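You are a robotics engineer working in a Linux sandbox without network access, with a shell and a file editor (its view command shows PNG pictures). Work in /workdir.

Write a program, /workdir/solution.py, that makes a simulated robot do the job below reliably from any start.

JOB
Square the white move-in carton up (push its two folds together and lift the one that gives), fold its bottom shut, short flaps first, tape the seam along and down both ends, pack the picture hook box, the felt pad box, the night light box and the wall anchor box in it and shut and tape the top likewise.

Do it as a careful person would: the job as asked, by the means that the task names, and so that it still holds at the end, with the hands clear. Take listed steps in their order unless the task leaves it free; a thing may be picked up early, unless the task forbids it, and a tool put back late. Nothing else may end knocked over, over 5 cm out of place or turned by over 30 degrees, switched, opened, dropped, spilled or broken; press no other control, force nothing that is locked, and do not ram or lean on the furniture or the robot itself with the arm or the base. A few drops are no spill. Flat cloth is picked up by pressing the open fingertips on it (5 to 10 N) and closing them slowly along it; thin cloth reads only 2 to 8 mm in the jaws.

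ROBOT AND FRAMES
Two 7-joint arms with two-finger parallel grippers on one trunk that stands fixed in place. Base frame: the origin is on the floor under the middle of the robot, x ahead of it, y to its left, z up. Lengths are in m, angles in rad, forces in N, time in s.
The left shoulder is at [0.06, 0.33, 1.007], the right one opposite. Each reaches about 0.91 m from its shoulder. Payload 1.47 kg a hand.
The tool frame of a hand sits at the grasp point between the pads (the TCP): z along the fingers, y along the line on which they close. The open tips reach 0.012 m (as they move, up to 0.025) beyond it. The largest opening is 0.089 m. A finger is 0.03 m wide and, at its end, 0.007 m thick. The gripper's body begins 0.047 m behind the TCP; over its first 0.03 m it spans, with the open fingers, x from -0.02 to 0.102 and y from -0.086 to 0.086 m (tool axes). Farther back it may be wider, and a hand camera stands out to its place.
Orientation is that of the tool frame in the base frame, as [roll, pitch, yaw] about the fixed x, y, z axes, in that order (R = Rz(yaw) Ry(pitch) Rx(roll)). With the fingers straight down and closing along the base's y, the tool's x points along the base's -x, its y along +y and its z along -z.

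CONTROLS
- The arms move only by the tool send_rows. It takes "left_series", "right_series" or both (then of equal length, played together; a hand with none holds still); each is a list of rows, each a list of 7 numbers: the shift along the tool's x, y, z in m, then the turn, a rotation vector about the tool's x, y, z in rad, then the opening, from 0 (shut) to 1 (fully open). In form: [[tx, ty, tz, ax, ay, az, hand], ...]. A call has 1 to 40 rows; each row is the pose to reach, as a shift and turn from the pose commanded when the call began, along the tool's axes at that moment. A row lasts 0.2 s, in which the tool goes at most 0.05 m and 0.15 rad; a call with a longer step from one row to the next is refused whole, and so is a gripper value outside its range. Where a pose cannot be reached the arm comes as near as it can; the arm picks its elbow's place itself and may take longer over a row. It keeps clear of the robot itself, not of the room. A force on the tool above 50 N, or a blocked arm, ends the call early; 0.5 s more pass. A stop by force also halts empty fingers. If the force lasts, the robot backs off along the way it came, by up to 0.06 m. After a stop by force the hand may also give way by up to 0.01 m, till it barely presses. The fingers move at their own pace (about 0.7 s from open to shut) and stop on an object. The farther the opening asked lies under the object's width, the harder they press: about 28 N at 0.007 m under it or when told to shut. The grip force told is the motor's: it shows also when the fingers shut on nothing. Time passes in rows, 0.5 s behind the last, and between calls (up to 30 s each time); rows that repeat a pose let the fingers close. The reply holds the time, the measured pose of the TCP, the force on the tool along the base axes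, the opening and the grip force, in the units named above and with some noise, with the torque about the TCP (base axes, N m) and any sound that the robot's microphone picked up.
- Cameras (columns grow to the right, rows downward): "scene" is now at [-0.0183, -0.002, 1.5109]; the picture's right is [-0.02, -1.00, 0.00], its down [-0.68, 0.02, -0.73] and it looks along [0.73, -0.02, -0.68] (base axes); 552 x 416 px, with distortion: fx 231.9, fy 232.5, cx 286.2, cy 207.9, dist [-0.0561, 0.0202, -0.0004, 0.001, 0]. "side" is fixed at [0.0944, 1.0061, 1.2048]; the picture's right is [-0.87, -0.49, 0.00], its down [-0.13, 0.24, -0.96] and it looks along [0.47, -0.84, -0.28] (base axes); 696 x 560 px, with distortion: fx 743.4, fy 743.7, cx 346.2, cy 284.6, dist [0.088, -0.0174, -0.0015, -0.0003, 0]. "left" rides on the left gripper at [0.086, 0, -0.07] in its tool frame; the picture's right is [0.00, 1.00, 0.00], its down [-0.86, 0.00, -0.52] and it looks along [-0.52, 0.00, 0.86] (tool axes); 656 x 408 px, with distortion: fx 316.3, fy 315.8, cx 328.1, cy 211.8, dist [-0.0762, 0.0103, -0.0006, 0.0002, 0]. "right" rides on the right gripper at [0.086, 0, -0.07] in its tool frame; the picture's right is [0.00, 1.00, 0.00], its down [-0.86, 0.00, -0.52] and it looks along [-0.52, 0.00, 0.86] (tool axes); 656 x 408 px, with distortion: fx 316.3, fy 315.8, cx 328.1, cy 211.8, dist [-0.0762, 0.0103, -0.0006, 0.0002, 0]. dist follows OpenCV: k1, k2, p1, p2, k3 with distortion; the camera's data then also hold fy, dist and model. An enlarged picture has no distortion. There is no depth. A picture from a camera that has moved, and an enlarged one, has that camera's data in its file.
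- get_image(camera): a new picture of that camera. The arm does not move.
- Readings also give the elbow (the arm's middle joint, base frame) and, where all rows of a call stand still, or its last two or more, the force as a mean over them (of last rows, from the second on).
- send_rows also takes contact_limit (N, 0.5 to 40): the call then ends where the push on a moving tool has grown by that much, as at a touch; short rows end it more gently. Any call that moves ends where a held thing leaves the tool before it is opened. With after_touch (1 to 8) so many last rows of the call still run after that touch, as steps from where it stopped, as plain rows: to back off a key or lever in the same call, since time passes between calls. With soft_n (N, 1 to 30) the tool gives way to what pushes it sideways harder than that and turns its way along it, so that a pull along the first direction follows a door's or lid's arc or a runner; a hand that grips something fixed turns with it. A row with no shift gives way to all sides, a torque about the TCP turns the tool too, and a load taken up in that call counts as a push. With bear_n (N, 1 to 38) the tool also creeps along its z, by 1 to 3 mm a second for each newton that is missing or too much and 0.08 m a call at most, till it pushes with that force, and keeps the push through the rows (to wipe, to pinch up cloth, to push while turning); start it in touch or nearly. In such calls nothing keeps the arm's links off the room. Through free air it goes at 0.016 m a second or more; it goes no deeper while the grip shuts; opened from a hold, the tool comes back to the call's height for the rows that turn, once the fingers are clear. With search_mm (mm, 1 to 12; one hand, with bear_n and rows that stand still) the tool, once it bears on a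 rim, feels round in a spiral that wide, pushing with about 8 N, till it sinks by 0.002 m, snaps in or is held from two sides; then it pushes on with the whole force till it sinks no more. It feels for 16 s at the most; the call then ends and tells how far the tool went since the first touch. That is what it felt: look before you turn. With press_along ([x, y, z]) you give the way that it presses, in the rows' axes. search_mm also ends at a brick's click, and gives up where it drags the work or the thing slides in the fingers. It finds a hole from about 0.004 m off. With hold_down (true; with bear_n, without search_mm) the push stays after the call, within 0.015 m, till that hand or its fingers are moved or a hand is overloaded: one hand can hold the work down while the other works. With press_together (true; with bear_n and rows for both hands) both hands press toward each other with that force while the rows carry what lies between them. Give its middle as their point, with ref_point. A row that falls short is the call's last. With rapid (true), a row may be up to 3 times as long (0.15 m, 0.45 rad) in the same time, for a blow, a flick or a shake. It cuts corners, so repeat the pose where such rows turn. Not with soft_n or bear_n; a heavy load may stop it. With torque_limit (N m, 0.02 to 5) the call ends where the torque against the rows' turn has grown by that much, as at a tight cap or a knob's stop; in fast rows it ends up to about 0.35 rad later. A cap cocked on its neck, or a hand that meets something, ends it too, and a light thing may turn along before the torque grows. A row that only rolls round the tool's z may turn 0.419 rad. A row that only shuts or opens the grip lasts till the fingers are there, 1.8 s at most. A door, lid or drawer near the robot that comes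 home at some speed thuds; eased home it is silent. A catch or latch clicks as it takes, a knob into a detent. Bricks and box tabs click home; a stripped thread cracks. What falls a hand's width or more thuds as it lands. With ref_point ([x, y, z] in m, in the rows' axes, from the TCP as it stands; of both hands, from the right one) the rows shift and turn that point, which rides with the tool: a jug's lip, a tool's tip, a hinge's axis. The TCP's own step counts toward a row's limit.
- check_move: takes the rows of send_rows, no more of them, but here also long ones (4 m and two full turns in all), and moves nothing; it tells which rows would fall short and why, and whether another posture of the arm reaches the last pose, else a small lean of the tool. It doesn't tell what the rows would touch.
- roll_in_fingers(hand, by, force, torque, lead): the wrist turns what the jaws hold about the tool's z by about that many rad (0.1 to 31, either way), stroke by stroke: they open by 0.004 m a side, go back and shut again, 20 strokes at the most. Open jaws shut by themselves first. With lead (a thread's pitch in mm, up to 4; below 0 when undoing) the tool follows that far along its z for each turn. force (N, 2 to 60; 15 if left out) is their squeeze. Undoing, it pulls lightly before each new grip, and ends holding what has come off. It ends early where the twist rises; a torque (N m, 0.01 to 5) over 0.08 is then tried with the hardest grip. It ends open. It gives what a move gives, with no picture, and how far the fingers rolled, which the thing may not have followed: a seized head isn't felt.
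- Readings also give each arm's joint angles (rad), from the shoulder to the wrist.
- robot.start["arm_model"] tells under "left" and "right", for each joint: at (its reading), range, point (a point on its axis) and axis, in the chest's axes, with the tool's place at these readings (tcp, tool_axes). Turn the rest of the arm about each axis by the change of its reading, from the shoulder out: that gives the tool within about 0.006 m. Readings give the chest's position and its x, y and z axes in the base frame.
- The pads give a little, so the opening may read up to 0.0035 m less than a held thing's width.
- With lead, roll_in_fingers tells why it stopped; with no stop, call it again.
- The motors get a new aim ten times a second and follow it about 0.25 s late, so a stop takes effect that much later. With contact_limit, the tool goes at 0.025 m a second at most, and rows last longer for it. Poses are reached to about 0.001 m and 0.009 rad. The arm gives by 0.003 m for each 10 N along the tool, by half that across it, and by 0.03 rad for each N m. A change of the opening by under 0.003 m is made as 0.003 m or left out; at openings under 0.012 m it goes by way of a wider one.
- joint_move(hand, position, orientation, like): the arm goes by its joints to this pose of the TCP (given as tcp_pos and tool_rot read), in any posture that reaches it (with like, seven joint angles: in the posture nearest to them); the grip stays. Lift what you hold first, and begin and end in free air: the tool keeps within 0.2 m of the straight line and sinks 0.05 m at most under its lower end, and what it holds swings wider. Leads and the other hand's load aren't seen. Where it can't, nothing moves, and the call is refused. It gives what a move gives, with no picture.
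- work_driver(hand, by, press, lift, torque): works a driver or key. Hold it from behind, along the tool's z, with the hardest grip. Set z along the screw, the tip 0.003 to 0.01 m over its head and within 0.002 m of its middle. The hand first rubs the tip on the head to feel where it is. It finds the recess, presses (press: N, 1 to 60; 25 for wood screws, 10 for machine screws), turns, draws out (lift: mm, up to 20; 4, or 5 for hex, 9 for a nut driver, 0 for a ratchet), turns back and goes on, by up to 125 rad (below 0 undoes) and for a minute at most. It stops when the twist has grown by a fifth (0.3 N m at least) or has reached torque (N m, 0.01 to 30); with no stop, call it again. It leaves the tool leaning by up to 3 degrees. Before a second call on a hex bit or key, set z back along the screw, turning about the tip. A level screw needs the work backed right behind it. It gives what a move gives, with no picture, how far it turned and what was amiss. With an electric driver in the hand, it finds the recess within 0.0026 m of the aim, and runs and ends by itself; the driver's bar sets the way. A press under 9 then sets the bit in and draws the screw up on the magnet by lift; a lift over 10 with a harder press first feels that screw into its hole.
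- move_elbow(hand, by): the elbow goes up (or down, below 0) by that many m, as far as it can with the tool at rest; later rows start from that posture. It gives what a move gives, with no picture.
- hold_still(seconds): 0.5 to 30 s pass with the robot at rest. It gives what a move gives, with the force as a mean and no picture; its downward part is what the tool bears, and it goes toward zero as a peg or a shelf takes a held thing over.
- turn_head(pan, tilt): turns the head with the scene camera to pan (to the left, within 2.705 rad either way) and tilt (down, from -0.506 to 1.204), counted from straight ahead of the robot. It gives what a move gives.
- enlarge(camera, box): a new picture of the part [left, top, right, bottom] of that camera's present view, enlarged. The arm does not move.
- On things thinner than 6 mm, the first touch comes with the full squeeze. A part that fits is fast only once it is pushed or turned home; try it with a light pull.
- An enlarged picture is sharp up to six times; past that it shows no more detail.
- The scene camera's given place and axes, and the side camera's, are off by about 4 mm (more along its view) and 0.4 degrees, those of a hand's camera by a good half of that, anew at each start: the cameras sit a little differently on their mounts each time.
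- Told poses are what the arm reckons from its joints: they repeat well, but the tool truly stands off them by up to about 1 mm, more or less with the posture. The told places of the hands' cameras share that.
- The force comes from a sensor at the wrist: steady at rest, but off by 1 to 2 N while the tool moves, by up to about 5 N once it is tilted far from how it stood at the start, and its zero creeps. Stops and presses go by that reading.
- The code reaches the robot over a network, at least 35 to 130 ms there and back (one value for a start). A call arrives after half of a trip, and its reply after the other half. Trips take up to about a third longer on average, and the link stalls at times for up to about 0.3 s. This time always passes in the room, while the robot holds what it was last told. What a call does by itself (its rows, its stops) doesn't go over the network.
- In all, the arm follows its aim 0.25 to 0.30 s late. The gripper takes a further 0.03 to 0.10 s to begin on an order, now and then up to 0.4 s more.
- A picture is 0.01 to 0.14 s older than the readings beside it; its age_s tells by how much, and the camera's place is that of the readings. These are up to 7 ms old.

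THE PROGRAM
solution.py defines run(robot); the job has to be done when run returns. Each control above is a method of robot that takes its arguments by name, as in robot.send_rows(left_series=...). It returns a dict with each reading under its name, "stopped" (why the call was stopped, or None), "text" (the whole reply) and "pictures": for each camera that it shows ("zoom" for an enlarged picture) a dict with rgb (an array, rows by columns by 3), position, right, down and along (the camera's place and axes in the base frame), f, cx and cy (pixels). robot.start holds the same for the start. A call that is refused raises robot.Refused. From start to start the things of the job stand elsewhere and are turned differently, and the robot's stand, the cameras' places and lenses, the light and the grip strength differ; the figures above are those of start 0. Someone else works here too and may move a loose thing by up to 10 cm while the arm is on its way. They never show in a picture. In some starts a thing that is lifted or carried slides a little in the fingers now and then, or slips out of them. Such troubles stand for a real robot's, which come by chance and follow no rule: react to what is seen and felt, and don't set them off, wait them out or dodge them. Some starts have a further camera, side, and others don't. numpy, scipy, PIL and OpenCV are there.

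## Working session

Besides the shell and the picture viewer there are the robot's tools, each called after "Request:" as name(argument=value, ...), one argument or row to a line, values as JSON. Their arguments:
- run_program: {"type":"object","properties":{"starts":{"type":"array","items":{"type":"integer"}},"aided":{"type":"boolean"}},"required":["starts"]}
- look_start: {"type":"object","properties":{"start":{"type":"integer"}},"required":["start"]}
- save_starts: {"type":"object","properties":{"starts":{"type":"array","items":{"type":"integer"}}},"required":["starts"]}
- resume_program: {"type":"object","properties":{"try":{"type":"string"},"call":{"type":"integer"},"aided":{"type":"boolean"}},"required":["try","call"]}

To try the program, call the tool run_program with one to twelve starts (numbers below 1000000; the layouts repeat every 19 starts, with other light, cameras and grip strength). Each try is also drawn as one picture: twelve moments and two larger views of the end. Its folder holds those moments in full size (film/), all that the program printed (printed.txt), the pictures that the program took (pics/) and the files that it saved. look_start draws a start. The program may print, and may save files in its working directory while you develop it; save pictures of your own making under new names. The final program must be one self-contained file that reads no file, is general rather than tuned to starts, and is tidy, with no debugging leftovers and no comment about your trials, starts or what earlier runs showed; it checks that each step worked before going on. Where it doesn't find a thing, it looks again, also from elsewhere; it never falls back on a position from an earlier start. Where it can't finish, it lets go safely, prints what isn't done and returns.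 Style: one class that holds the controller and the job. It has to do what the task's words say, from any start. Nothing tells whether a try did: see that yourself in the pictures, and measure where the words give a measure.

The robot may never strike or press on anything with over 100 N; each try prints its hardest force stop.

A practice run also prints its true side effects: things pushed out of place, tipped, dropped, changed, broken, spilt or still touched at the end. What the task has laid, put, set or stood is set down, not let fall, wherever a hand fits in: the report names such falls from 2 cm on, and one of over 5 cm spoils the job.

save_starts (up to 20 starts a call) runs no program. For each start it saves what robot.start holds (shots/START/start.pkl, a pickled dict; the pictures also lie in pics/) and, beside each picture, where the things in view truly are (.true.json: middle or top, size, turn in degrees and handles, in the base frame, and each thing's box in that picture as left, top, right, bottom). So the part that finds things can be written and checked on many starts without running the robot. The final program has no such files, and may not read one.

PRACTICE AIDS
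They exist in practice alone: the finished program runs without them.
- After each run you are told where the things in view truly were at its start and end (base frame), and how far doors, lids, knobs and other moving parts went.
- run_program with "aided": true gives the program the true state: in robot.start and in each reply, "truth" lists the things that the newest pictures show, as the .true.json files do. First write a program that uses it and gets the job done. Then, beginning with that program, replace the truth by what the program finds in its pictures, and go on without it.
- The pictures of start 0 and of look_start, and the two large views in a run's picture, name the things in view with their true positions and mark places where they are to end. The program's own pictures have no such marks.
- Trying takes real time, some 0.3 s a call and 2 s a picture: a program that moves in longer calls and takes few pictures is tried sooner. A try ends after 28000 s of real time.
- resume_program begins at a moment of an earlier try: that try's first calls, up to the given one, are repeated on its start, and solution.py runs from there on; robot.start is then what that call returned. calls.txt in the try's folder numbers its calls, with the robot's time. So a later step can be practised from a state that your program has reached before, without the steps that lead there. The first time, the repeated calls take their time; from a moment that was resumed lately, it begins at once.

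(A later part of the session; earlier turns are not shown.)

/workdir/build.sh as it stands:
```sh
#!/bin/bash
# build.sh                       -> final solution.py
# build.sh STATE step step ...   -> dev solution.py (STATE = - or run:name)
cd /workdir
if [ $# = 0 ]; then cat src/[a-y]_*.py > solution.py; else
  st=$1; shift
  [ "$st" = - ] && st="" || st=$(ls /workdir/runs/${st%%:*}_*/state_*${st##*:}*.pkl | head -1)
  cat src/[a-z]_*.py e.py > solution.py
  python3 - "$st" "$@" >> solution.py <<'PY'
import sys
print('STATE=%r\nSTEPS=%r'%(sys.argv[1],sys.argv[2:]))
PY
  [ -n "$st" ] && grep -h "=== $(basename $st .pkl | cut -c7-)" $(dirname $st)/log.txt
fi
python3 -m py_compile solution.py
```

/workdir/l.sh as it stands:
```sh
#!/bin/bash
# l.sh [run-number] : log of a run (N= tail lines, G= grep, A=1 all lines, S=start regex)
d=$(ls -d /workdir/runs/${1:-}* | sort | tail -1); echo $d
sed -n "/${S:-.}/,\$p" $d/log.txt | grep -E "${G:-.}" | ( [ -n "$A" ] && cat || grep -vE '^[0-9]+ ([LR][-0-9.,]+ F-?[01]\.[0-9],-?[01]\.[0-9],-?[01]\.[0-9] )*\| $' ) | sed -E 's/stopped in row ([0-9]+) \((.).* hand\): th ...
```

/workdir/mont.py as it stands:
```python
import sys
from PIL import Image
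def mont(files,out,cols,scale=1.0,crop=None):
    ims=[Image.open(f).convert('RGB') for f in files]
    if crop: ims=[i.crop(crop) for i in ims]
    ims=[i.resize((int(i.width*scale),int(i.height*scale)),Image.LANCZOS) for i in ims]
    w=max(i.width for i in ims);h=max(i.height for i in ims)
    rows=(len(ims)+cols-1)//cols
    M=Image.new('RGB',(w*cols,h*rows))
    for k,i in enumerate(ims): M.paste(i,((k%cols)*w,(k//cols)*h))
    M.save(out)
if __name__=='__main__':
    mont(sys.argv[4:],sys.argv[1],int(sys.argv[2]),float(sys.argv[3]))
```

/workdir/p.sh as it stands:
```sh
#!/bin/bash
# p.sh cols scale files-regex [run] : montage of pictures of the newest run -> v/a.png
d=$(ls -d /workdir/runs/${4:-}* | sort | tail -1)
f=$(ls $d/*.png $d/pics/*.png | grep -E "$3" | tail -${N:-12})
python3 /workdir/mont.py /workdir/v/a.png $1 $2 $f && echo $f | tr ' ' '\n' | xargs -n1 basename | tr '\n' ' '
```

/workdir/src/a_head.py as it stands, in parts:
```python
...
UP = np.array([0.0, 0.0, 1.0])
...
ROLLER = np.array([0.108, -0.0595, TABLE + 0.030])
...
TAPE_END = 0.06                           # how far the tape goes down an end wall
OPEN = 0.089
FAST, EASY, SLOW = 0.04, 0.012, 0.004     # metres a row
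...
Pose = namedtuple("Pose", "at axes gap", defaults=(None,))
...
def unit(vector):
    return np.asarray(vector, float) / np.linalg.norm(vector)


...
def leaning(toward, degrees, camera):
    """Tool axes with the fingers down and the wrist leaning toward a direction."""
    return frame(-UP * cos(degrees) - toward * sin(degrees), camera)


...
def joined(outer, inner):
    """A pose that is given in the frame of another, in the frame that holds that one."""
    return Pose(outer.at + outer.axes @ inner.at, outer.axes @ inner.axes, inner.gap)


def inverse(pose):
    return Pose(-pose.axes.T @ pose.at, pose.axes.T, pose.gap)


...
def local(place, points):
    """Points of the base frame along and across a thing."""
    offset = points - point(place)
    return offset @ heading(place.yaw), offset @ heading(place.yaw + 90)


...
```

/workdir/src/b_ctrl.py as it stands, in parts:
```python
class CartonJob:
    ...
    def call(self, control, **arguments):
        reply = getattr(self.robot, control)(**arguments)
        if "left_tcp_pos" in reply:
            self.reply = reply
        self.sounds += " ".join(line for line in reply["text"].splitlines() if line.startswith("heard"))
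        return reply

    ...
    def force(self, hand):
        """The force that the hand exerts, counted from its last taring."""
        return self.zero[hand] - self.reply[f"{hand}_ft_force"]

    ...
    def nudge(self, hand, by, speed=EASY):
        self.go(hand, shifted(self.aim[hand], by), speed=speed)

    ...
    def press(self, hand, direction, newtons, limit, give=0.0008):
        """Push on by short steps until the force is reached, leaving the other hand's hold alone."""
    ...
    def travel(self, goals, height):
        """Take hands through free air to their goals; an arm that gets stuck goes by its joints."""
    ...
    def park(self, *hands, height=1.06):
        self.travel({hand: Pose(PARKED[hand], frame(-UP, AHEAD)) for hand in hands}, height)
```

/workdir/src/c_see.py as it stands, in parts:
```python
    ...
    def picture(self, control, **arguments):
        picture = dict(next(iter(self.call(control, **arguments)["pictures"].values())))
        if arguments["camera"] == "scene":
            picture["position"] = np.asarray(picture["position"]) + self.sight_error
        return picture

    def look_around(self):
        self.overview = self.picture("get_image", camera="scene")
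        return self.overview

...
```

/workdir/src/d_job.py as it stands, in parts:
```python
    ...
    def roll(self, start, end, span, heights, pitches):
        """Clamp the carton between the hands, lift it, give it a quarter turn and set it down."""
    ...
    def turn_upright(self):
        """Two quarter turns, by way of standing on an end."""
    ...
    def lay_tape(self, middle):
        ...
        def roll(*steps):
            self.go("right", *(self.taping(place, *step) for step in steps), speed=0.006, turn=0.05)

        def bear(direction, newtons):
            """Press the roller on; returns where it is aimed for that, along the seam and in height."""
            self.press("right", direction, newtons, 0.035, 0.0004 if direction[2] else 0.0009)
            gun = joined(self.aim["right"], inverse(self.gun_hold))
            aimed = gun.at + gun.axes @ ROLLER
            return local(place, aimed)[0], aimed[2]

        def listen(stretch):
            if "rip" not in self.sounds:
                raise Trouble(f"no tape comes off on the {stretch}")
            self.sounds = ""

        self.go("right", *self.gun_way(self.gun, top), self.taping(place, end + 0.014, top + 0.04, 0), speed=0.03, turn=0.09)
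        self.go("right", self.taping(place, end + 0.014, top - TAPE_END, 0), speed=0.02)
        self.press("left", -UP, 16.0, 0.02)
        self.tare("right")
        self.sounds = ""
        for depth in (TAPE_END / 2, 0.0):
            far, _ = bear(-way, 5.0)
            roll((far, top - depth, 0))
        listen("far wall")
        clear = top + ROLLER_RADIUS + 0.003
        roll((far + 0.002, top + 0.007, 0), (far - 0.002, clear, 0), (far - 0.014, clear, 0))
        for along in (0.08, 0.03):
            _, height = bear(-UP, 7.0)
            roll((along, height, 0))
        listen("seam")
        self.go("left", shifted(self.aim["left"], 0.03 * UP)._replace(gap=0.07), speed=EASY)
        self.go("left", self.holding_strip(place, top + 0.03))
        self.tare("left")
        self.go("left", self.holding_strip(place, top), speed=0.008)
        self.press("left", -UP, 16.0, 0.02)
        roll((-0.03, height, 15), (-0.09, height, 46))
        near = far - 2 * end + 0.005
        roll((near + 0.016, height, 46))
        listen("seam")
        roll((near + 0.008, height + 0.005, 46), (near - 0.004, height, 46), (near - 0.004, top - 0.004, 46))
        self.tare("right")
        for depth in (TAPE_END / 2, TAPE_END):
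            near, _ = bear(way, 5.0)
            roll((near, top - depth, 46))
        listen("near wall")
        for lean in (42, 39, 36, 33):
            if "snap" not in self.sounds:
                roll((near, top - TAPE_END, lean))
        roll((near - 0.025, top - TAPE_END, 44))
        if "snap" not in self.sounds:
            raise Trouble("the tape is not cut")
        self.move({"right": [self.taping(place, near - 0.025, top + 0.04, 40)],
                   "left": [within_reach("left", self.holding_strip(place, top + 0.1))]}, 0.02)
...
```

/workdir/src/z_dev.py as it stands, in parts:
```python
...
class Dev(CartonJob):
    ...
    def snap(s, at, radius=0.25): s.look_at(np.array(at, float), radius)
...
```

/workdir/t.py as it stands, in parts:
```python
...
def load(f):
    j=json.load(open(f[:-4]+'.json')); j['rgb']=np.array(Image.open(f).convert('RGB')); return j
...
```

```bash
cd /workdir; cat e.py; cat t.py; cat kin.py | head -40; ls runs | tail -8; ls shots | tr '\n' ' '; nproc
```

```text
def exp(j):
    global GUN_HOLD, GUN_GRIP
    G=exp.__globals__
    top=.9187; end=.12425
    for pitch,x,z in ((20,-.083,.776),(30,-.086,.775)):
        G['GUN_GRIP']=np.array([x,-.0255,z]); G['GUN_HOLD']=j.gun_hold=Pose(G['GUN_GRIP'],leaning(-AHEAD,pitch,AHEAD),0.0)
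        j.take_gun(); log('TRY',pitch); j.find_carton(ON_FLAPS); j.gun_in_hand()
        place=j.carton; way=heading(place.yaw)
        j.go('right',*j.gun_way(j.gun,top),j.taping(place, end + 0.014, top + 0.04, 0),speed=.03,turn=.09)
        j.gun_in_hand()
        j.go("right", j.taping(place, end + 0.014, top - TAPE_END, 0), speed=0.02); j.tare('right')
        for k in range(7): j.nudge('right',-way*(0.011 if k==0 else 0.003),SLOW)
        j.nudge('right',UP*0.05,.006)
        j.nudge('right',way*0.025,.006); j.nudge('right',UP*0.12);  j.gun_in_hand()
        j.put_gun_back(top)
import json,glob,numpy as np,cv2
from PIL import Image
exec(open('src/a_head.py').read())
def load(f):
    j=json.load(open(f[:-4]+'.json')); j['rgb']=np.array(Image.open(f).convert('RGB')); return j
fs=sorted(glob.glob('runs/056_start5/pics/*right.png'))[-8:]
CAM=Pose(np.array([0.086,0,-0.07]),None)
for f,(pitch,x,z) in zip(fs[1:4]+fs[5:8],[(20,-.083,.776)]*3+[(30,-.086,.775)]*3):
    p=load(f)
    hold=Pose(np.array([x,-.0255,z]),leaning(-AHEAD,pitch,AHEAD))
    al=unit([-0.52,0,0.86]); dn=unit([-0.86,0,-0.52]); rt=np.array([0,1.,0])
    pads=Pose(hold.at,frame(heading(90),AHEAD)); T=joined(inverse(pads),hold)
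    p.update(position=T.at+T.axes@CAM.at,along=T.axes@al,down=T.axes@dn,right=T.axes@rt)
    out=[]
    for r2 in (0.036,0.037,0.038):
        E=circle(0.054,TABLE+.055)+circle(r2,TABLE+.055)
        edges=[(np.array(e)-pads.at)@pads.axes for e in E if e[0][0]<0.0]
        for turn in (0,10):
            s,seen=fit_edges(p,edges,Place(0,0,0),0.012,turn)
            rl=placed(s,(ROLLER-pads.at)@pads.axes)-(ROLLER-pads.at)@pads.axes
            out.append('%5.1f %5.1f %5.1f s%.2f'%(s.x*1e3,s.y*1e3,s.yaw,seen))
    print(f[-13:],' | '.join(out))
import numpy as np, pickle
from scipy.spatial.transform import Rotation as Rot
st=pickle.load(open('/workdir/shots/0/start.pkl','rb'))
def rotm(a,t):
    K=np.array([[0,-a[2],a[1]],[a[2],0,-a[0]],[-a[1],a[0],0]]); return np.eye(3)+np.sin(t)*K+(1-np.cos(t))*K@K
class Arm:
    def __init__(s,h):
        m=st['arm_model'][h]; c=np.array(st['chest position'])
        s.q0=np.array(m['at']);s.rng=np.array(m['range']);s.pt=np.array(m['point'])+c;s.ax=np.array(m['axis']);s.ax/=np.linalg.norm(s.ax,axis=1)[:,None]
        s.tcp=np.array(m['tcp'])+c;s.R=np.array(m['tool_axes']).T
    def fk(s,q):
        R=np.eye(3);t=np.zeros(3);P=[];Z=[]
        for i in range(7):
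            P.append(R@s.pt[i]+t);Z.append(R@s.ax[i])
            Ri=rotm(s.ax[i],q[i]-s.q0[i]); t=t+R@(s.pt[i]-Ri@s.pt[i]);R=R@Ri
        return R@s.tcp+t,R@s.R,np.array(P),np.array(Z)
    def ik(s,p,R,q=None,it=80):
        q=s.q0.copy() if q is None else np.array(q,float)
        for _ in range(it):
            x,M,P,Z=s.fk(q); e=np.r_[p-x,0.3*Rot.from_matrix(R@M.T).as_rotvec()]
            if np.linalg.norm(e)<2e-4: break
            J=np.vstack([np.cross(Z,x-P).T,0.3*Z.T])
            dq=J.T@np.linalg.solve(J@J.T+1e-4*np.eye(6),e); dq*=min(1,0.3/max(1e-9,abs(dq).max()))
            q=np.clip(q+dq,s.rng[:,0]+0.02,s.rng[:,1]-0.02)
        return q,np.linalg.norm(e)
ARM={h:Arm(h) for h in('left','right')}
if __name__=='__main__':
    np.set_printoptions(precision=3,suppress=True)
    for h in ARM:
        print(h,ARM[h].fk(np.zeros(7)))
    print(ARM['left'].fk([0.532, -0.351, -0.497, 2.108, -0.168, 1.347, -3.044])[0])
050_start5
051_start15
051_start5
052_start0
053_start0
054_start5
055_start5
056_start5
0 1 10 11 12 13 14 15 16 17 18 2 3 4 5 6 7 8 9 2
```

```bash
cd /workdir; N=60 ./l.sh 053; N=40 ./l.sh 054
```

```text
/workdir/runs/053_start0
=== 0_gun_home=None;take_gun call 116 t=253 carton (0.6210,-0.1235,-26.7)
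117 L0.567,-0.101,0.943 F2.4,-0.3,-14.0 w0.0612 R0.671,-0.587,0.904 F-0.1,-1.2,-0.9 | C=0.587,-0.193,0.866/-27/90 kbf=90 fbf=90 ftf=1 lbf=98 lw=88 rbf=90 pad=0.690,0.264,0.763/-172/0 ligh=0.820,0.182,0.768/-172/0 hook=0.805,0.281,
  fit 1 (0.7485,-0.5604,0.8) -> (0.7547,-0.5631,0.8) seen 0.70 0.2s
121 R0.677,-0.590,0.774 F-0.5,0.2,-1.8 w0.0220 | gun=0.720,-0.573,0.769/0/0
=== 1_picture call 121 t=262 carton (0.6210,-0.1235,-26.7)
=== 2_lay_tape call 122 t=262 carton (0.6210,-0.1235,-26.7)
123 R0.590,-0.519,1.059 F0.6,3.7,4.8 w0.0220 | 
124 R0.773,-0.203,1.146 F0.5,4.6,4.3 w0.0220 | 
125 R0.773,-0.204,1.045 F0.7,3.9,3.8 w0.0220 | 
126 R0.769,-0.202,1.046 F0.0,-0.1,0.9 w0.0220 | 
127 R0.765,-0.200,1.046 F-0.6,0.2,0.6 w0.0220 | 
128 R0.762,-0.199,1.045 F-2.9,1.3,0.8 w0.0220 | 
129 R0.761,-0.199,1.046 F-3.4,1.5,0.8 w0.0220 | 
130 R0.761,-0.199,1.046 F-3.7,1.9,0.8 w0.0220 | 
131 R0.760,-0.199,1.075 F-3.2,1.5,0.9 w0.0220 heard: rip | 
132 R0.760,-0.198,1.075 F-4.0,2.1,0.7 w0.0220 | 
133 R0.758,-0.197,1.108 F-3.6,1.8,-1.5 w0.0220 heard: rip | 
134 R0.745,-0.189,1.121 F-0.3,-0.1,0.7 w0.0220 | 
135 R0.745,-0.190,1.117 F-0.3,-0.2,0.3 w0.0220 | 
136 R0.745,-0.190,1.117 F-0.6,0.2,-4.3 w0.0220 | 
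137 R0.745,-0.190,1.117 F-0.9,0.3,-7.0 w0.0220 | 
138 R0.721,-0.177,1.117 F-1.1,0.1,-6.7 w0.0220 heard: rip | 
139 R0.676,-0.154,1.117 F-0.9,-0.3,-7.2 w0.0220 heard: rip, rip | 
141 L0.635,-0.051,0.971 F0.4,0.5,0.4 | ktf=2
143 L0.635,-0.051,0.941 F2.1,-1.9,-7.4 | 
144 L0.635,-0.051,0.940 F4.4,-3.3,-13.5 | C=0.587,-0.194,0.866/-27/90
145 R0.472,-0.052,1.092 F-0.8,0.6,-7.5 w0.0220 heard: rip, rip, rip, rip, rip | ktf=1
146 R0.440,-0.036,1.081 F0.3,-0.2,-5.2 w0.0220 heard: rip | 
147 R0.425,-0.029,1.081 F-0.3,-0.1,-4.8 w0.0220 heard: rip | 
148 R0.407,-0.020,1.067 F-0.2,-0.5,1.0 w0.0220 | 
149 R0.412,-0.022,1.068 F0.0,0.4,-0.1 w0.0220 | 
150 L0.635,-0.052,0.940 F2.6,-1.2,-13.2 R0.415,-0.023,1.068 F1.7,-0.7,0.0 w0.0220 | C=0.588,-0.195,0.866/-27/90
151 R0.417,-0.024,1.067 F3.1,-1.6,-0.3 w0.0220 | C=0.588,-0.195,0.866/-26/90
152 R0.419,-0.024,1.067 F3.4,-1.9,-0.2 w0.0224 heard: rip | C=0.589,-0.195,0.866/-26/90
153 L0.636,-0.052,0.940 F0.6,0.4,-12.7 R0.419,-0.025,1.067 F3.7,-2.4,-0.6 w0.0224 | 
154 R0.419,-0.025,1.042 F3.7,-1.8,-0.8 w0.0224 heard: rip | 
155 R0.419,-0.025,1.011 F4.0,-2.0,-0.6 w0.0224 heard: rip | 
156 R0.429,-0.030,1.018 F4.1,-2.1,0.5 w0.0224 heard: snap | C=0.590,-0.196,0.866/-26/90
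157 R0.403,-0.017,1.016 F-0.2,0.2,-0.1 w0.0224 | 
158 L0.634,-0.050,1.022 F-0.2,-0.1,-0.3 R0.413,-0.023,1.122 F-0.2,0.3,-0.2 w0.0220 left hand out of reach, approached as far as the arm can: row 6 (row 6: the arm is stretched; short by 0.019 m and 0.0 rad) | C=0.589,-0.194,0.866/
File "solution.py", line 1155, in lay_tape File "solution.py", line 444, in move <run_path>.OutOfReach: left hand out of reach, approached as far as the arm can: row 6 (row 6: the arm is stretched; short by 0.019 m and 0.0 rad)
=== fail call 158 t=325 carton (0.6210,-0.1235,-26.7)
/workdir/runs/054_start5
93 L0.631,-0.061,0.998 F-1.8,-5.1,-2.8 R0.580,-0.239,0.931 F1.7,3.9,0.6 | C=0.593,-0.214,0.866/-20/88 kbf=18
94 L0.626,-0.078,0.985 F-2.1,-4.7,-3.2 | C=0.593,-0.214,0.866/-20/89 kbf=37 ftf=2
95 L0.618,-0.102,0.951 F-1.1,-5.5,-6.9 | C=0.592,-0.215,0.866/-20/90 kbf=80 ftf=3
96 L0.617,-0.104,0.945 F-0.5,-3.7,-7.1 | kbf=90
97 L0.617,-0.103,0.944 F-0.5,-3.7,-11.5 | 
98 L0.617,-0.103,0.944 F4.4,-6.8,-17.7 | 
99 L0.616,-0.106,0.944 F2.9,-3.1,-16.9 R0.556,-0.307,0.969 F0.1,-1.0,0.6 | C=0.591,-0.218,0.866/-20/90 ktf=-1 ftf=5
100 R0.628,-0.252,1.001 F1.5,1.9,0.0 | C=0.592,-0.217,0.866/-20/90 ktf=0 fbf=5
101 R0.636,-0.233,0.997 F2.9,4.5,-2.4 | C=0.593,-0.215,0.866/-20/90 ktf=1 fbf=20 ftf=2
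102 R0.642,-0.215,0.986 F0.8,2.9,-4.9 | C=0.593,-0.216,0.866/-20/90 fbf=39 ftf=3
103 R0.650,-0.194,0.950 F0.8,2.4,-6.8 | ktf=0 fbf=85
104 L0.626,-0.072,1.012 F-0.4,0.3,0.0 R0.650,-0.192,0.950 F-1.3,0.3,-6.7 | C=0.593,-0.214,0.866/-20/90 kbf=53 ktf=2 fbf=86 ftf=2 lw=88 rbf=89
105 L0.555,-0.123,1.019 F0.1,1.2,-0.8 | fbf=88 rbf=90
106 L0.555,-0.124,0.949 F-0.7,0.8,-3.2 | kbf=83
107 L0.555,-0.124,0.945 F0.1,0.3,-5.0 R0.650,-0.191,0.948 F-2.2,-0.2,-4.2 | kbf=88 fbf=89
108 L0.555,-0.124,0.943 F1.1,-0.7,-9.4 | kbf=90 fbf=90
109 L0.555,-0.125,0.943 F2.0,-1.1,-11.2 w0.0621 | 
110 R0.557,-0.308,1.069 F-0.1,0.0,0.0 | C=0.593,-0.215,0.866/-20/90 ktf=1
111 L0.555,-0.125,0.942 F3.2,-1.7,-14.4 w0.0627 | 
=== 8_take_gun call 111 t=242 carton (0.6120,-0.1415,-18.5)
112 R0.613,-0.466,1.050 F-0.2,0.2,-0.1 right hand out of reach, approached as far as the arm can: row 21 (row 21: joint 7 at its end (1 is at the shoulder); short by 0.004 m and 0.035 rad) | 
113 R0.613,-0.463,1.049 F0.2,0.7,0.0 right hand out of reach, approached as far as the arm can: row 1 (row 1: joint 7 at its end (1 is at the shoulder); short by 0.006 m and 0.07 rad) | 
  fit 38 (0.7545,-0.6164,1.1) -> (0.7508,-0.6134,0.6) seen 0.69 0.2s
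119 R0.673,-0.639,0.773 F0.6,0.6,-0.7 w0.0219 | gun=0.719,-0.621,0.769/1/0
=== 9_find_carton call 119 t=260 carton (0.6120,-0.1415,-18.5)
  fit 39 (0.6120,-0.1415,-18.5) -> (0.6145,-0.1410,-20.4) seen 0.71 0.2s
=== 10_lay_tape call 120 t=260 carton (0.6145,-0.1410,-20.4)
121 R0.591,-0.517,1.058 F0.0,-1.2,2.8 w0.0219 | 
122 R0.774,-0.204,1.146 F0.1,-0.8,3.1 w0.0219 | 
123 R0.774,-0.203,1.046 F0.0,-1.4,2.8 w0.0219 | 
124 R0.770,-0.202,1.046 F-0.8,0.2,0.9 w0.0219 | 
125 R0.767,-0.202,1.046 F-2.4,1.1,0.2 w0.0219 | 
126 R0.765,-0.201,1.046 F-3.5,1.3,0.7 w0.0219 | 
127 R0.764,-0.200,1.046 F-3.9,1.1,0.8 w0.0219 | 
128 R0.764,-0.201,1.075 F-3.2,1.4,1.0 w0.0225 | 
129 R0.763,-0.201,1.075 F-3.7,1.5,1.0 w0.0225 | 
130 R0.762,-0.201,1.076 F-4.0,1.4,0.9 w0.0225 | 
131 R0.762,-0.200,1.106 F-3.1,1.6,-0.4 w0.0225 | 
File "solution.py", line 1127, in lay_tape File "solution.py", line 1116, in listen <run_path>.Trouble: no tape comes off on the far wall
=== fail call 131 t=282 carton (0.6145,-0.1410,-20.4)
```

```bash
cd /workdir; python3 - <<'E'
p='src/d_job.py'; s=open(p).read()
old=s[s.index('        def bear(direction, newtons):'):s.index('        def listen(stretch):')]
new='''        def bear(direction):
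            """Press the roller on; returns where it is aimed for that, along the seam and in height."""
            if direction[2]:
                self.press("right", direction, 7.5, 0.035, 0.0004)
            else:
                # A push across the handle pries the jaws, so the force may level off.
                self.press("right", direction, 3.5, 0.035, 0.0011)
                for _ in range(3):
                    if self.force("right") @ direction < 5.8:
                        self.nudge("right", direction * 0.003, SLOW)
            gun = joined(self.aim["right"], inverse(self.gun_hold))
            aimed = gun.at + gun.axes @ ROLLER
            return local(place, aimed)[0], aimed[2]

'''
s=s.replace(old,new)
s=s.replace('''        for depth in (TAPE_END / 2, 0.0):
            far, _ = bear(-way, 5.0)
            roll((far, top - depth, 0))
''','''        far, _ = bear(-way)
        roll((far, top, 0))
''')
s=s.replace("bear(-UP, 7.0)","bear(-UP)")
s=s.replace('''        near = far - 2 * end + 0.005
''','''        near = far - 2 * end + 0.011
''')
s=s.replace('''        for depth in (TAPE_END / 2, TAPE_END):
            near, _ = bear(way, 5.0)
            roll((near, top - depth, 46))
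''','''        near, _ = bear(way)
        roll((near, top - TAPE_END, 46))
''')
open(p,'w').write(s)
E
./build.sh 054:8_take 'j.take_gun()' 'j.find_carton(ON_FLAPS)' 'j.lay_tape(ON_FLAPS)' 'j.put_gun_back(.9187)' 'j.snap([.61,-.14,.86],.2)' 'j.park("right")'
```

```text
=== 8_take_gun call 111 t=242 carton (0.6120,-0.1415,-18.5)
```

Request:
resume_program(
  try="054_start5",
  call=111,
  aided=true,
)

```text
start 5: the program ran to its end; ended at 355 s after 55 calls; force stops 0; side effects: none; picture: runs/057_start5/film.png
truly, at the start (base frame, m): picture hook box middle [0.794, 0.209, 0.766], turned -127.0 degrees; white move-in carton inside top [0.591, -0.152, 0.818], turned -87.0 degrees; felt pad box middle [0.724, 0.117, 0.763], turned -127.0 degrees; night light box middle [0.874, 0.149, 0.768], turned -127.0 degrees; wall anchor box middle [0.804, 0.056, 0.765], turned -127.0 degrees; white move-in carton back bottom flap middle [0.554, -0.304, 0.751], turned to 0.0 degrees (shut 90.0, open 0.0); white move-in carton right bottom flap middle [0.559, -0.339, 0.744], turned to -0.0 degrees (shut 90.0, open 0.0); white move-in carton front bottom flap middle [0.547, -0.154, 0.742], turned to 0.0 degrees (shut 90.0, open 0.0); white move-in carton left bottom flap middle [0.549, -0.119, 0.748], turned to 0.0 degrees (shut 90.0, open 0.0); white move-in carton back wall middle [0.643, -0.3, 0.751], turned to 178.0 degrees (shut 90.0, open 0.0); white move-in carton right wall middle [0.644, -0.335, 0.744], turned to 2.0 degrees (shut 90.0, open 0.0); white move-in carton left wall middle [0.634, -0.115, 0.748], turned to 2.0 degrees (shut 90.0, open 0.0)
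truly, at the end (base frame, m): white move-in carton middle [0.594, -0.215, 0.866], turned -19.0 degrees; picture hook box middle [0.794, 0.209, 0.766], turned -127.0 degrees; white move-in carton inside top [0.62, -0.142, 0.911], turned -19.0 degrees; felt pad box middle [0.724, 0.117, 0.763], turned -127.0 degrees; night light box middle [0.874, 0.149, 0.768], turned -127.0 degrees; wall anchor box middle [0.804, 0.056, 0.765], turned -127.0 degrees
truly, parts that move: white move-in carton back bottom flap turns from 90 (shut) to 0 (open) degrees: 0 at the start, 0 to 90.4 on the way, 90.3 at the end; white move-in carton right bottom flap turns from 90 (shut) to 0 (open) degrees: -0 at the start, -0 to 91.3 on the way, 90.9 at the end; white move-in carton front bottom flap turns from 90 (shut) to 0 (open) degrees: 0 at the start, 0 to 90.5 on the way, 90.4 at the end; white move-in carton left bottom flap turns from 90 (shut) to 0 (open) degrees: 0 at the start, 0 to 99.5 on the way, 99.5 at the end; white move-in carton back wall turns from 90 (shut) to 0 (open) degrees: 178 at the start, 92.2 to 178 on the way, 92.3 at the end; white move-in carton right wall turns from 90 (shut) to 0 (open) degrees: 2 at the start, 2 to 87.8 on the way, 87.7 at the end; white move-in carton left wall turns from 90 (shut) to 0 (open) degrees: 2 at the start, 2 to 87.8 on the way, 87.7 at the end; white move-in carton left top flap turns from 90 (shut) to 0 (open) degrees: -0 at the start, -0 to -0 on the way, -0 at the end
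```

```bash
cd /workdir; N=70 W=170 ./l.sh
```

```text
/workdir/runs/057_start5
=== 0_take_gun call 111 t=242 carton (0.6120,-0.1415,-18.5)
112 R0.611,-0.473,1.049 F-0.1,0.2,-0.2 right hand out of reach, approached as far as the arm can: row 22 (row 22: joint 7 at its end (1 is at the shoulder); short by 0.00
113 R0.611,-0.474,1.048 F0.0,0.4,-0.4 right hand out of reach, approached as far as the arm can: row 1 (row 1: joint 7 at its end (1 is at the shoulder); short by 0.006 m
115 R0.671,-0.643,0.905 F-0.2,0.9,-0.4 | gun=0.719,-0.625,0.769/0/0
116 get_image | boar=0.799,0.133,0.744/-127/0
  fit 1 (0.7545,-0.6164,1.1) -> (0.7535,-0.6129,0.7) seen 0.79 0.2s
117 R0.670,-0.639,0.816 F-0.1,0.7,-1.0 | t-sh=1.041,-0.762,0.786/0/0
119 R0.670,-0.640,0.776 F0.9,0.6,-0.7 w0.0219 | gun=0.719,-0.622,0.769/1/0
=== 1_find_carton call 119 t=262 carton (0.6120,-0.1415,-18.5)
120 enlarge | ktf=1 inhand=50,-18,6/0
  fit 2 (0.6120,-0.1415,-18.5) -> (0.6145,-0.1410,-20.4) seen 0.70 0.2s
=== 2_lay_tape call 120 t=262 carton (0.6145,-0.1410,-20.4)
121 R0.589,-0.519,1.061 F0.1,-0.8,4.9 w0.0219 | inhand=50,-18,6/-1
122 R0.776,-0.208,1.149 F0.4,-1.9,5.3 w0.0219 | inhand=48,-16,6/-1
123 R0.775,-0.206,1.050 F-0.3,-1.6,4.3 w0.0219 | inhand=50,-18,6/0
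124 R0.772,-0.206,1.049 F0.3,0.0,0.5 w0.0219 | inhand=50,-18,6/-1
125 R0.768,-0.205,1.050 F-0.7,0.4,0.5 w0.0219 | inhand=50,-18,6/0
126 R0.766,-0.204,1.050 F-2.1,1.4,0.5 w0.0219 | 
127 R0.765,-0.204,1.050 F-2.5,1.6,0.8 w0.0219 | 
128 R0.763,-0.204,1.050 F-3.8,1.5,0.3 w0.0219 | 
129 R0.761,-0.203,1.050 F-4.5,1.7,0.5 w0.0225 | inhand=48,-18,6/0
130 R0.758,-0.203,1.050 F-4.6,2.1,0.6 w0.0228 | inhand=50,-18,6/-1
131 R0.757,-0.201,1.111 F-3.2,1.7,-0.5 w0.0231 heard: rip, rip | inhand=50,-18,6/0
132 R0.743,-0.195,1.125 F0.2,0.0,0.7 w0.0219 heard: rip | 
133 R0.743,-0.195,1.122 F0.2,0.1,-0.7 w0.0219 | 
134 R0.743,-0.195,1.122 F-0.5,0.4,-5.8 w0.0219 | inhand=50,-16,6/0
135 R0.743,-0.195,1.122 F-0.6,0.5,-7.5 w0.0219 | inhand=50,-18,6/0
136 R0.721,-0.187,1.122 F-0.7,0.1,-7.8 w0.0219 heard: rip | rbf=91 inhand=50,-18,8/0
137 R0.675,-0.169,1.122 F-0.8,0.6,-8.3 w0.0219 heard: rip, rip | inhand=50,-16,6/-1
138 L0.555,-0.123,0.959 F-0.4,0.2,0.6 | inhand=50,-18,6/0
139 L0.621,-0.067,0.973 F-1.6,-0.9,1.0 | inhand=50,-16,6/-1
141 L0.621,-0.067,0.941 F1.4,-1.1,-4.8 | 
142 L0.621,-0.067,0.940 F4.9,-3.2,-12.0 | inhand=50,-18,6/0
143 L0.621,-0.068,0.940 F6.3,-3.9,-14.6 | C=0.593,-0.216,0.866/-20/90 ktf=0 ftf=3
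144 R0.457,-0.088,1.096 F-0.4,0.6,-6.6 w0.0225 heard: rip, rip, rip, rip, rip | C=0.592,-0.216,0.866/-20/90
145 R0.423,-0.074,1.086 F0.7,0.5,-3.7 w0.0219 heard: rip | inhand=50,-18,6/-1
146 R0.410,-0.070,1.085 F-0.2,0.6,-3.7 w0.0219 heard: rip | inhand=50,-18,6/0
147 R0.392,-0.063,1.073 F0.5,0.1,0.1 w0.0219 | C=0.593,-0.216,0.866/-20/90 inhand=50,-16,6/0
148 R0.395,-0.064,1.073 F-0.1,0.0,0.1 w0.0219 | 
149 L0.621,-0.069,0.939 F2.5,-1.2,-13.6 R0.399,-0.065,1.071 F2.0,-0.7,0.0 w0.0219 | C=0.593,-0.217,0.866/-20/90
150 R0.399,-0.065,1.072 F2.5,-1.2,-0.2 w0.0225 | C=0.594,-0.217,0.866/-20/90
151 R0.400,-0.066,1.072 F3.0,-0.9,-0.5 w0.0225 | ftf=2 inhand=50,-16,8/1
152 R0.403,-0.067,1.072 F3.0,-1.1,-0.4 w0.0225 | inhand=50,-16,6/0
153 R0.404,-0.068,1.072 F3.5,-1.5,-0.3 w0.0228 heard: rip | C=0.595,-0.217,0.866/-19/90 inhand=52,-16,6/0
154 R0.408,-0.068,1.073 F3.5,-1.4,-0.3 w0.0237 | inhand=50,-16,6/0
155 R0.408,-0.068,1.017 F2.8,-0.9,-0.6 w0.0237 heard: rip | inhand=52,-14,6/0
156 L0.623,-0.069,0.940 F-1.3,1.1,-12.7 R0.416,-0.071,1.025 F7.0,-2.1,-3.1 w0.0237 heard: snap | C=0.597,-0.217,0.866/-19/90 ftf=1 inhand=52,-14,6/-1
157 R0.391,-0.063,1.021 F-0.2,0.2,-0.2 w0.0219 | ktf=1 inhand=50,-18,6/0
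158 L0.622,-0.067,1.042 F0.1,0.2,0.2 R0.402,-0.067,1.128 F0.4,-0.2,-0.2 w0.0219 | C=0.594,-0.215,0.866/-19/90
159 L0.300,0.469,1.080 F-0.4,1.4,-0.1 | inhand=52,-18,6/0
=== 3_put_gun_back call 159 t=332 carton (0.6145,-0.1410,-20.4)
160 R0.566,-0.554,0.937 F-0.2,0.4,-0.5 w0.0219 | 
161 R0.567,-0.552,0.813 F-0.2,0.7,-0.4 w0.0219 | inhand=50,-18,6/0
162 R0.669,-0.639,0.778 F1.7,0.7,-7.7 w0.0219 | gun=0.718,-0.621,0.769/1/0
163 R0.669,-0.639,0.779 F-0.3,1.5,-4.1 | 
164 R0.670,-0.640,0.895 F-0.4,1.8,-4.5 | 
=== 4_snap call 164 t=351 carton (0.6145,-0.1410,-20.4)
=== 5_park call 165 t=351 carton (0.6145,-0.1410,-20.4)
166 R0.301,-0.558,1.081 F-0.7,1.5,-3.5 | 
=== end call 166 t=355 carton (0.6145,-0.1410,-20.4)
```

```bash
cd /workdir; ls runs/057_start5 runs/057_start5/pics runs/057_start5/film | tr '\n' ' '; N=1 ./p.sh 1 1.3 'zoom'
```

```text
runs/057_start5: calls.txt film film.png fit_001.png fit_002.png log.txt pics printed.txt solution.py state_0_take_gun.pkl state_1_find_carton.pkl state_2_lay_tape.pkl state_3_put_gun_back.pkl state_4_snap.pkl state_5_park.pkl state_end.pkl  runs/057_start5/film: 00_241s.png 01_256s.png 02_256s.png 03_273s.png 04_289s.png 05_289s.png 06_307s.png 07_307s.png 08_324s.png 09_342s.png 10_342s.png 11_355s.png  runs/057_start5/pics: 146_right.json 146_right.png 150_zoom.json 150_zoom.png 200_zoom.json 200_zoom.png 200_zoom.png 
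```

View /workdir/v/a.png

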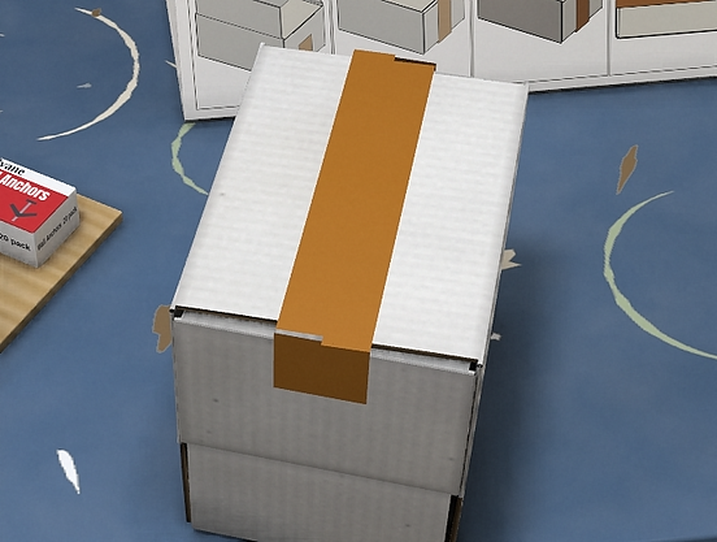

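```bash
cd /workdir; cat > e.py <<'E'
def exp(j):
    j.call('turn_head',pan=-0.12,tilt=0.75); j.look_around()
    j.snap([.86,-.15,.9],.2)
    j.call('turn_head',pan=-0.12,tilt=0.87); j.look_around()
    j.travel({'left':Pose(np.array([.66,0.02,1.0]),leaning(unit([-.6,.8,0]),50,unit([.6,-.8,0])),OPEN)},1.06); j.picture('get_image',camera='left'); j.park('left')
    j.turn_upright()
E
./build.sh 057:end 'exp(j)'
```

```text
=== end call 166 t=355 carton (0.6145,-0.1410,-20.4)
```

Request:
resume_program(
  try="057_start5",
  call=166,
  aided=true,
)

```text
start 5: the program ran to its end; ended at 377 s after 14 calls; force stops 0; side effects: mk carton is still touched; mk carton back is still touched; picture: runs/058_start5/film.png
truly, at the start (base frame, m): picture hook box middle [0.794, 0.209, 0.766], turned -127.0 degrees; white move-in carton inside top [0.591, -0.152, 0.818], turned -87.0 degrees; felt pad box middle [0.724, 0.117, 0.763], turned -127.0 degrees; night light box middle [0.874, 0.149, 0.768], turned -127.0 degrees; wall anchor box middle [0.804, 0.056, 0.765], turned -127.0 degrees; white move-in carton back bottom flap middle [0.554, -0.304, 0.751], turned to 0.0 degrees (shut 90.0, open 0.0); white move-in carton right bottom flap middle [0.559, -0.339, 0.744], turned to -0.0 degrees (shut 90.0, open 0.0); white move-in carton front bottom flap middle [0.547, -0.154, 0.742], turned to 0.0 degrees (shut 90.0, open 0.0); white move-in carton left bottom flap middle [0.549, -0.119, 0.748], turned to 0.0 degrees (shut 90.0, open 0.0); white move-in carton back wall middle [0.643, -0.3, 0.751], turned to 178.0 degrees (shut 90.0, open 0.0); white move-in carton right wall middle [0.644, -0.335, 0.744], turned to 2.0 degrees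 (shut 90.0, open 0.0); white move-in carton left wall middle [0.634, -0.115, 0.748], turned to 2.0 degrees (shut 90.0, open 0.0)
truly, at the end (base frame, m): white move-in carton middle [0.597, -0.214, 0.916], turned -20.0 degrees; picture hook box middle [0.794, 0.209, 0.766], turned -127.0 degrees; white move-in carton inside top [0.638, -0.147, 0.959], turned -20.0 degrees; felt pad box middle [0.724, 0.117, 0.763], turned -127.0 degrees; night light box middle [0.874, 0.149, 0.768], turned -127.0 degrees; wall anchor box middle [0.804, 0.056, 0.765], turned -127.0 degrees; white move-in carton back wall middle [0.655, -0.071, 0.916], turned to 92.3 degrees (shut 90.0, open 0.0); white move-in carton back bottom flap middle [0.659, -0.114, 0.962], turned to 90.3 degrees (shut 90.0, open 0.0); white move-in carton front bottom flap middle [0.627, -0.184, 0.964], turned to 90.4 degrees (shut 90.0, open 0.0); white move-in carton front top flap middle [0.568, -0.201, 0.833], turned to 0.5 degrees (shut 90.0, open 0.0); white move-in carton back top flap middle [0.625, -0.06, 0.833], turned to 1.0 degrees (shut 90.0, open 0.0); white move-in carton left bottom flap middle [0.574, -0.126, 0.98], turned to 99.4 degrees (shut 90.0, open 0.0); white move-in carton right bottom flap middle [0.707, -0.17, 0.933], turned to 90.8 degrees (shut 90.0, open 0.0); white move-in carton left wall middle [0.528, -0.107, 0.956], turned to 87.7 degrees (shut 90.0, open 0.0); white move-in carton right wall middle [0.724, -0.178, 0.876], turned to 87.7 degrees (shut 90.0, open 0.0); white move-in carton left top flap middle [0.5, -0.096, 0.877], turned to -0.0 degrees (shut 90.0, open 0.0)
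truly, parts that move: white move-in carton back bottom flap turns from 90 (shut) to 0 (open) degrees: 0 at the start, 0 to 90.4 on the way, 90.3 at the end; white move-in carton right bottom flap turns from 90 (shut) to 0 (open) degrees: -0 at the start, -0 to 91.3 on the way, 90.8 at the end; white move-in carton front bottom flap turns from 90 (shut) to 0 (open) degrees: 0 at the start, 0 to 90.5 on the way, 90.4 at the end; white move-in carton left bottom flap turns from 90 (shut) to 0 (open) degrees: 0 at the start, 0 to 99.5 on the way, 99.4 at the end; white move-in carton back wall turns from 90 (shut) to 0 (open) degrees: 178 at the start, 92.2 to 178 on the way, 92.3 at the end; white move-in carton right wall turns from 90 (shut) to 0 (open) degrees: 2 at the start, 2 to 87.8 on the way, 87.7 at the end; white move-in carton left wall turns from 90 (shut) to 0 (open) degrees: 2 at the start, 2 to 87.8 on the way, 87.7 at the end; white move-in carton left top flap turns from 90 (shut) to 0 (open) degrees: -0 at the start, -0 to -0 on the way, -0 at the end
```

```bash
cd /workdir; N=70 W=200 ./l.sh; N=2 ./p.sh 2 1 'pics/.*(zoom|left)'; ls runs/058*/pics
```

```text
/workdir/runs/058_start5
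=== 0_exp call 166 t=355 carton (0.6145,-0.1410,-20.4)
167 | C=0.594,-0.215,0.866/-19/90 pad=0.724,0.117,0.763/-127/0 ligh=0.874,0.149,0.768/-127/0 hook=0.794,0.209,0.766/-127/0 anch=0.804,0.056,0.765/-127/0
172 L0.660,0.019,1.000 F2.3,-0.8,-0.7 | kbf=90 fbf=90 lbf=100 lw=88 rbf=91 boar=0.799,0.133,0.744/-127/0
173 get_image | ktf=1
  spot (0.5600,-0.1600,-22.0) -> (0.6200,-0.1400,-22.0) room 0.085 foot 0.015 reach [0.184 0.111 0.086 0.089 0.042 0.111 0.116 0.145 0.056 0.037 0.036 0.025 0.124]
  fit 1 (0.6145,-0.1410,-20.4) -> (0.6155,-0.1405,-19.7) seen 0.80 0.2s
176 L0.635,0.001,1.052 F0.8,0.3,-0.1 R0.563,-0.263,1.046 F-0.4,1.5,-4.7 | ftf=1
177 L0.658,-0.023,0.881 F0.6,0.0,-0.3 R0.564,-0.253,0.873 F-0.1,1.7,-5.1 | 
178 L0.653,-0.042,0.882 F-4.7,-11.8,-0.4 R0.574,-0.231,0.873 F5.2,11.3,-2.0 | C=0.597,-0.214,0.866/-20/90 ftf=0
179 L0.655,-0.043,0.935 F-5.6,-11.8,0.0 R0.578,-0.232,0.929 F4.8,11.7,1.5 right hand out of reach, approached as far as the arm can: row 8 (row 8: joint 7 at its end (1 is at the shoulder); short by 0
File "solution.py", line 1276, in exp File "solution.py", line 938, in turn_upright File "solution.py", line 866, in roll File "solution.py", line 854, in play File "solution.py", line 460, in move <r
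=== fail call 179 t=377 carton (0.6155,-0.1405,-19.7)
211_zoom.png 217_zoom.png 204_scene.json
204_scene.png
205_zoom.json
205_zoom.png
207_scene.json
207_scene.png
209_left.json
209_left.png
211_zoom.json
211_zoom.png
217_zoom.json
217_zoom.png
```

```bash
cd /workdir; python3 mont.py v/a.png 2 1 runs/058*/pics/205_zoom.png runs/058*/pics/209_left.png runs/058*/pics/217_zoom.png; W=400 N=3 ./l.sh; grep -n "joint\|J" runs/058*/calls.txt | tail -3 | cut -c1-300; python3 - <<'E'
import pickle
s=pickle.load(open('/workdir/runs/058_start5/state_fail.pkl','rb'))
print(s['reply']['right_joint angles'], s['reply']['left_joint angles'])
s=pickle.load(open('/workdir/shots/0/start.pkl','rb')); print(s['arm_model']['right']['range'])
E
```

```text
/workdir/runs/058_start5
179 L0.655,-0.043,0.935 F-5.6,-11.8,0.0 R0.578,-0.232,0.929 F4.8,11.7,1.5 right hand out of reach, approached as far as the arm can: row 8 (row 8: joint 7 at its end (1 is at the shoulder); short by 0.001 m and 0.07 rad) | C=0.597,-0.214,0.916/-20/89 lbf=99
File "solution.py", line 1276, in exp File "solution.py", line 938, in turn_upright File "solution.py", line 866, in roll File "solution.py", line 854, in play File "solution.py", line 460, in move <run_path>.OutOfReach: right hand out of reach, approached as far as the arm can: row 8 (row 8: joint 7 at its end (1 is at the shoulder); short by 0.001 m and 0.07 rad)
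=== fail call 179 t=377 carton (0.6155,-0.1405,-19.7)
2:2 5.9 s joint_move
4:4 10.7 s joint_move
114:114 255.6 s joint_move
[-2.686, -0.065, 2.621, 2.424, -1.227, -0.284, 3.044] [0.271, 0.894, 0.293, 0.915, 0.251, 1.304, 1.623]
[[-3.05433, 3.05433], [-2.02458, 2.05949], [-3.05433, 3.05433], [-0.05236, 3.15905], [-3.05433, 3.05433], [-1.65806, 3.10669], [-3.05433, 3.05433]]
```

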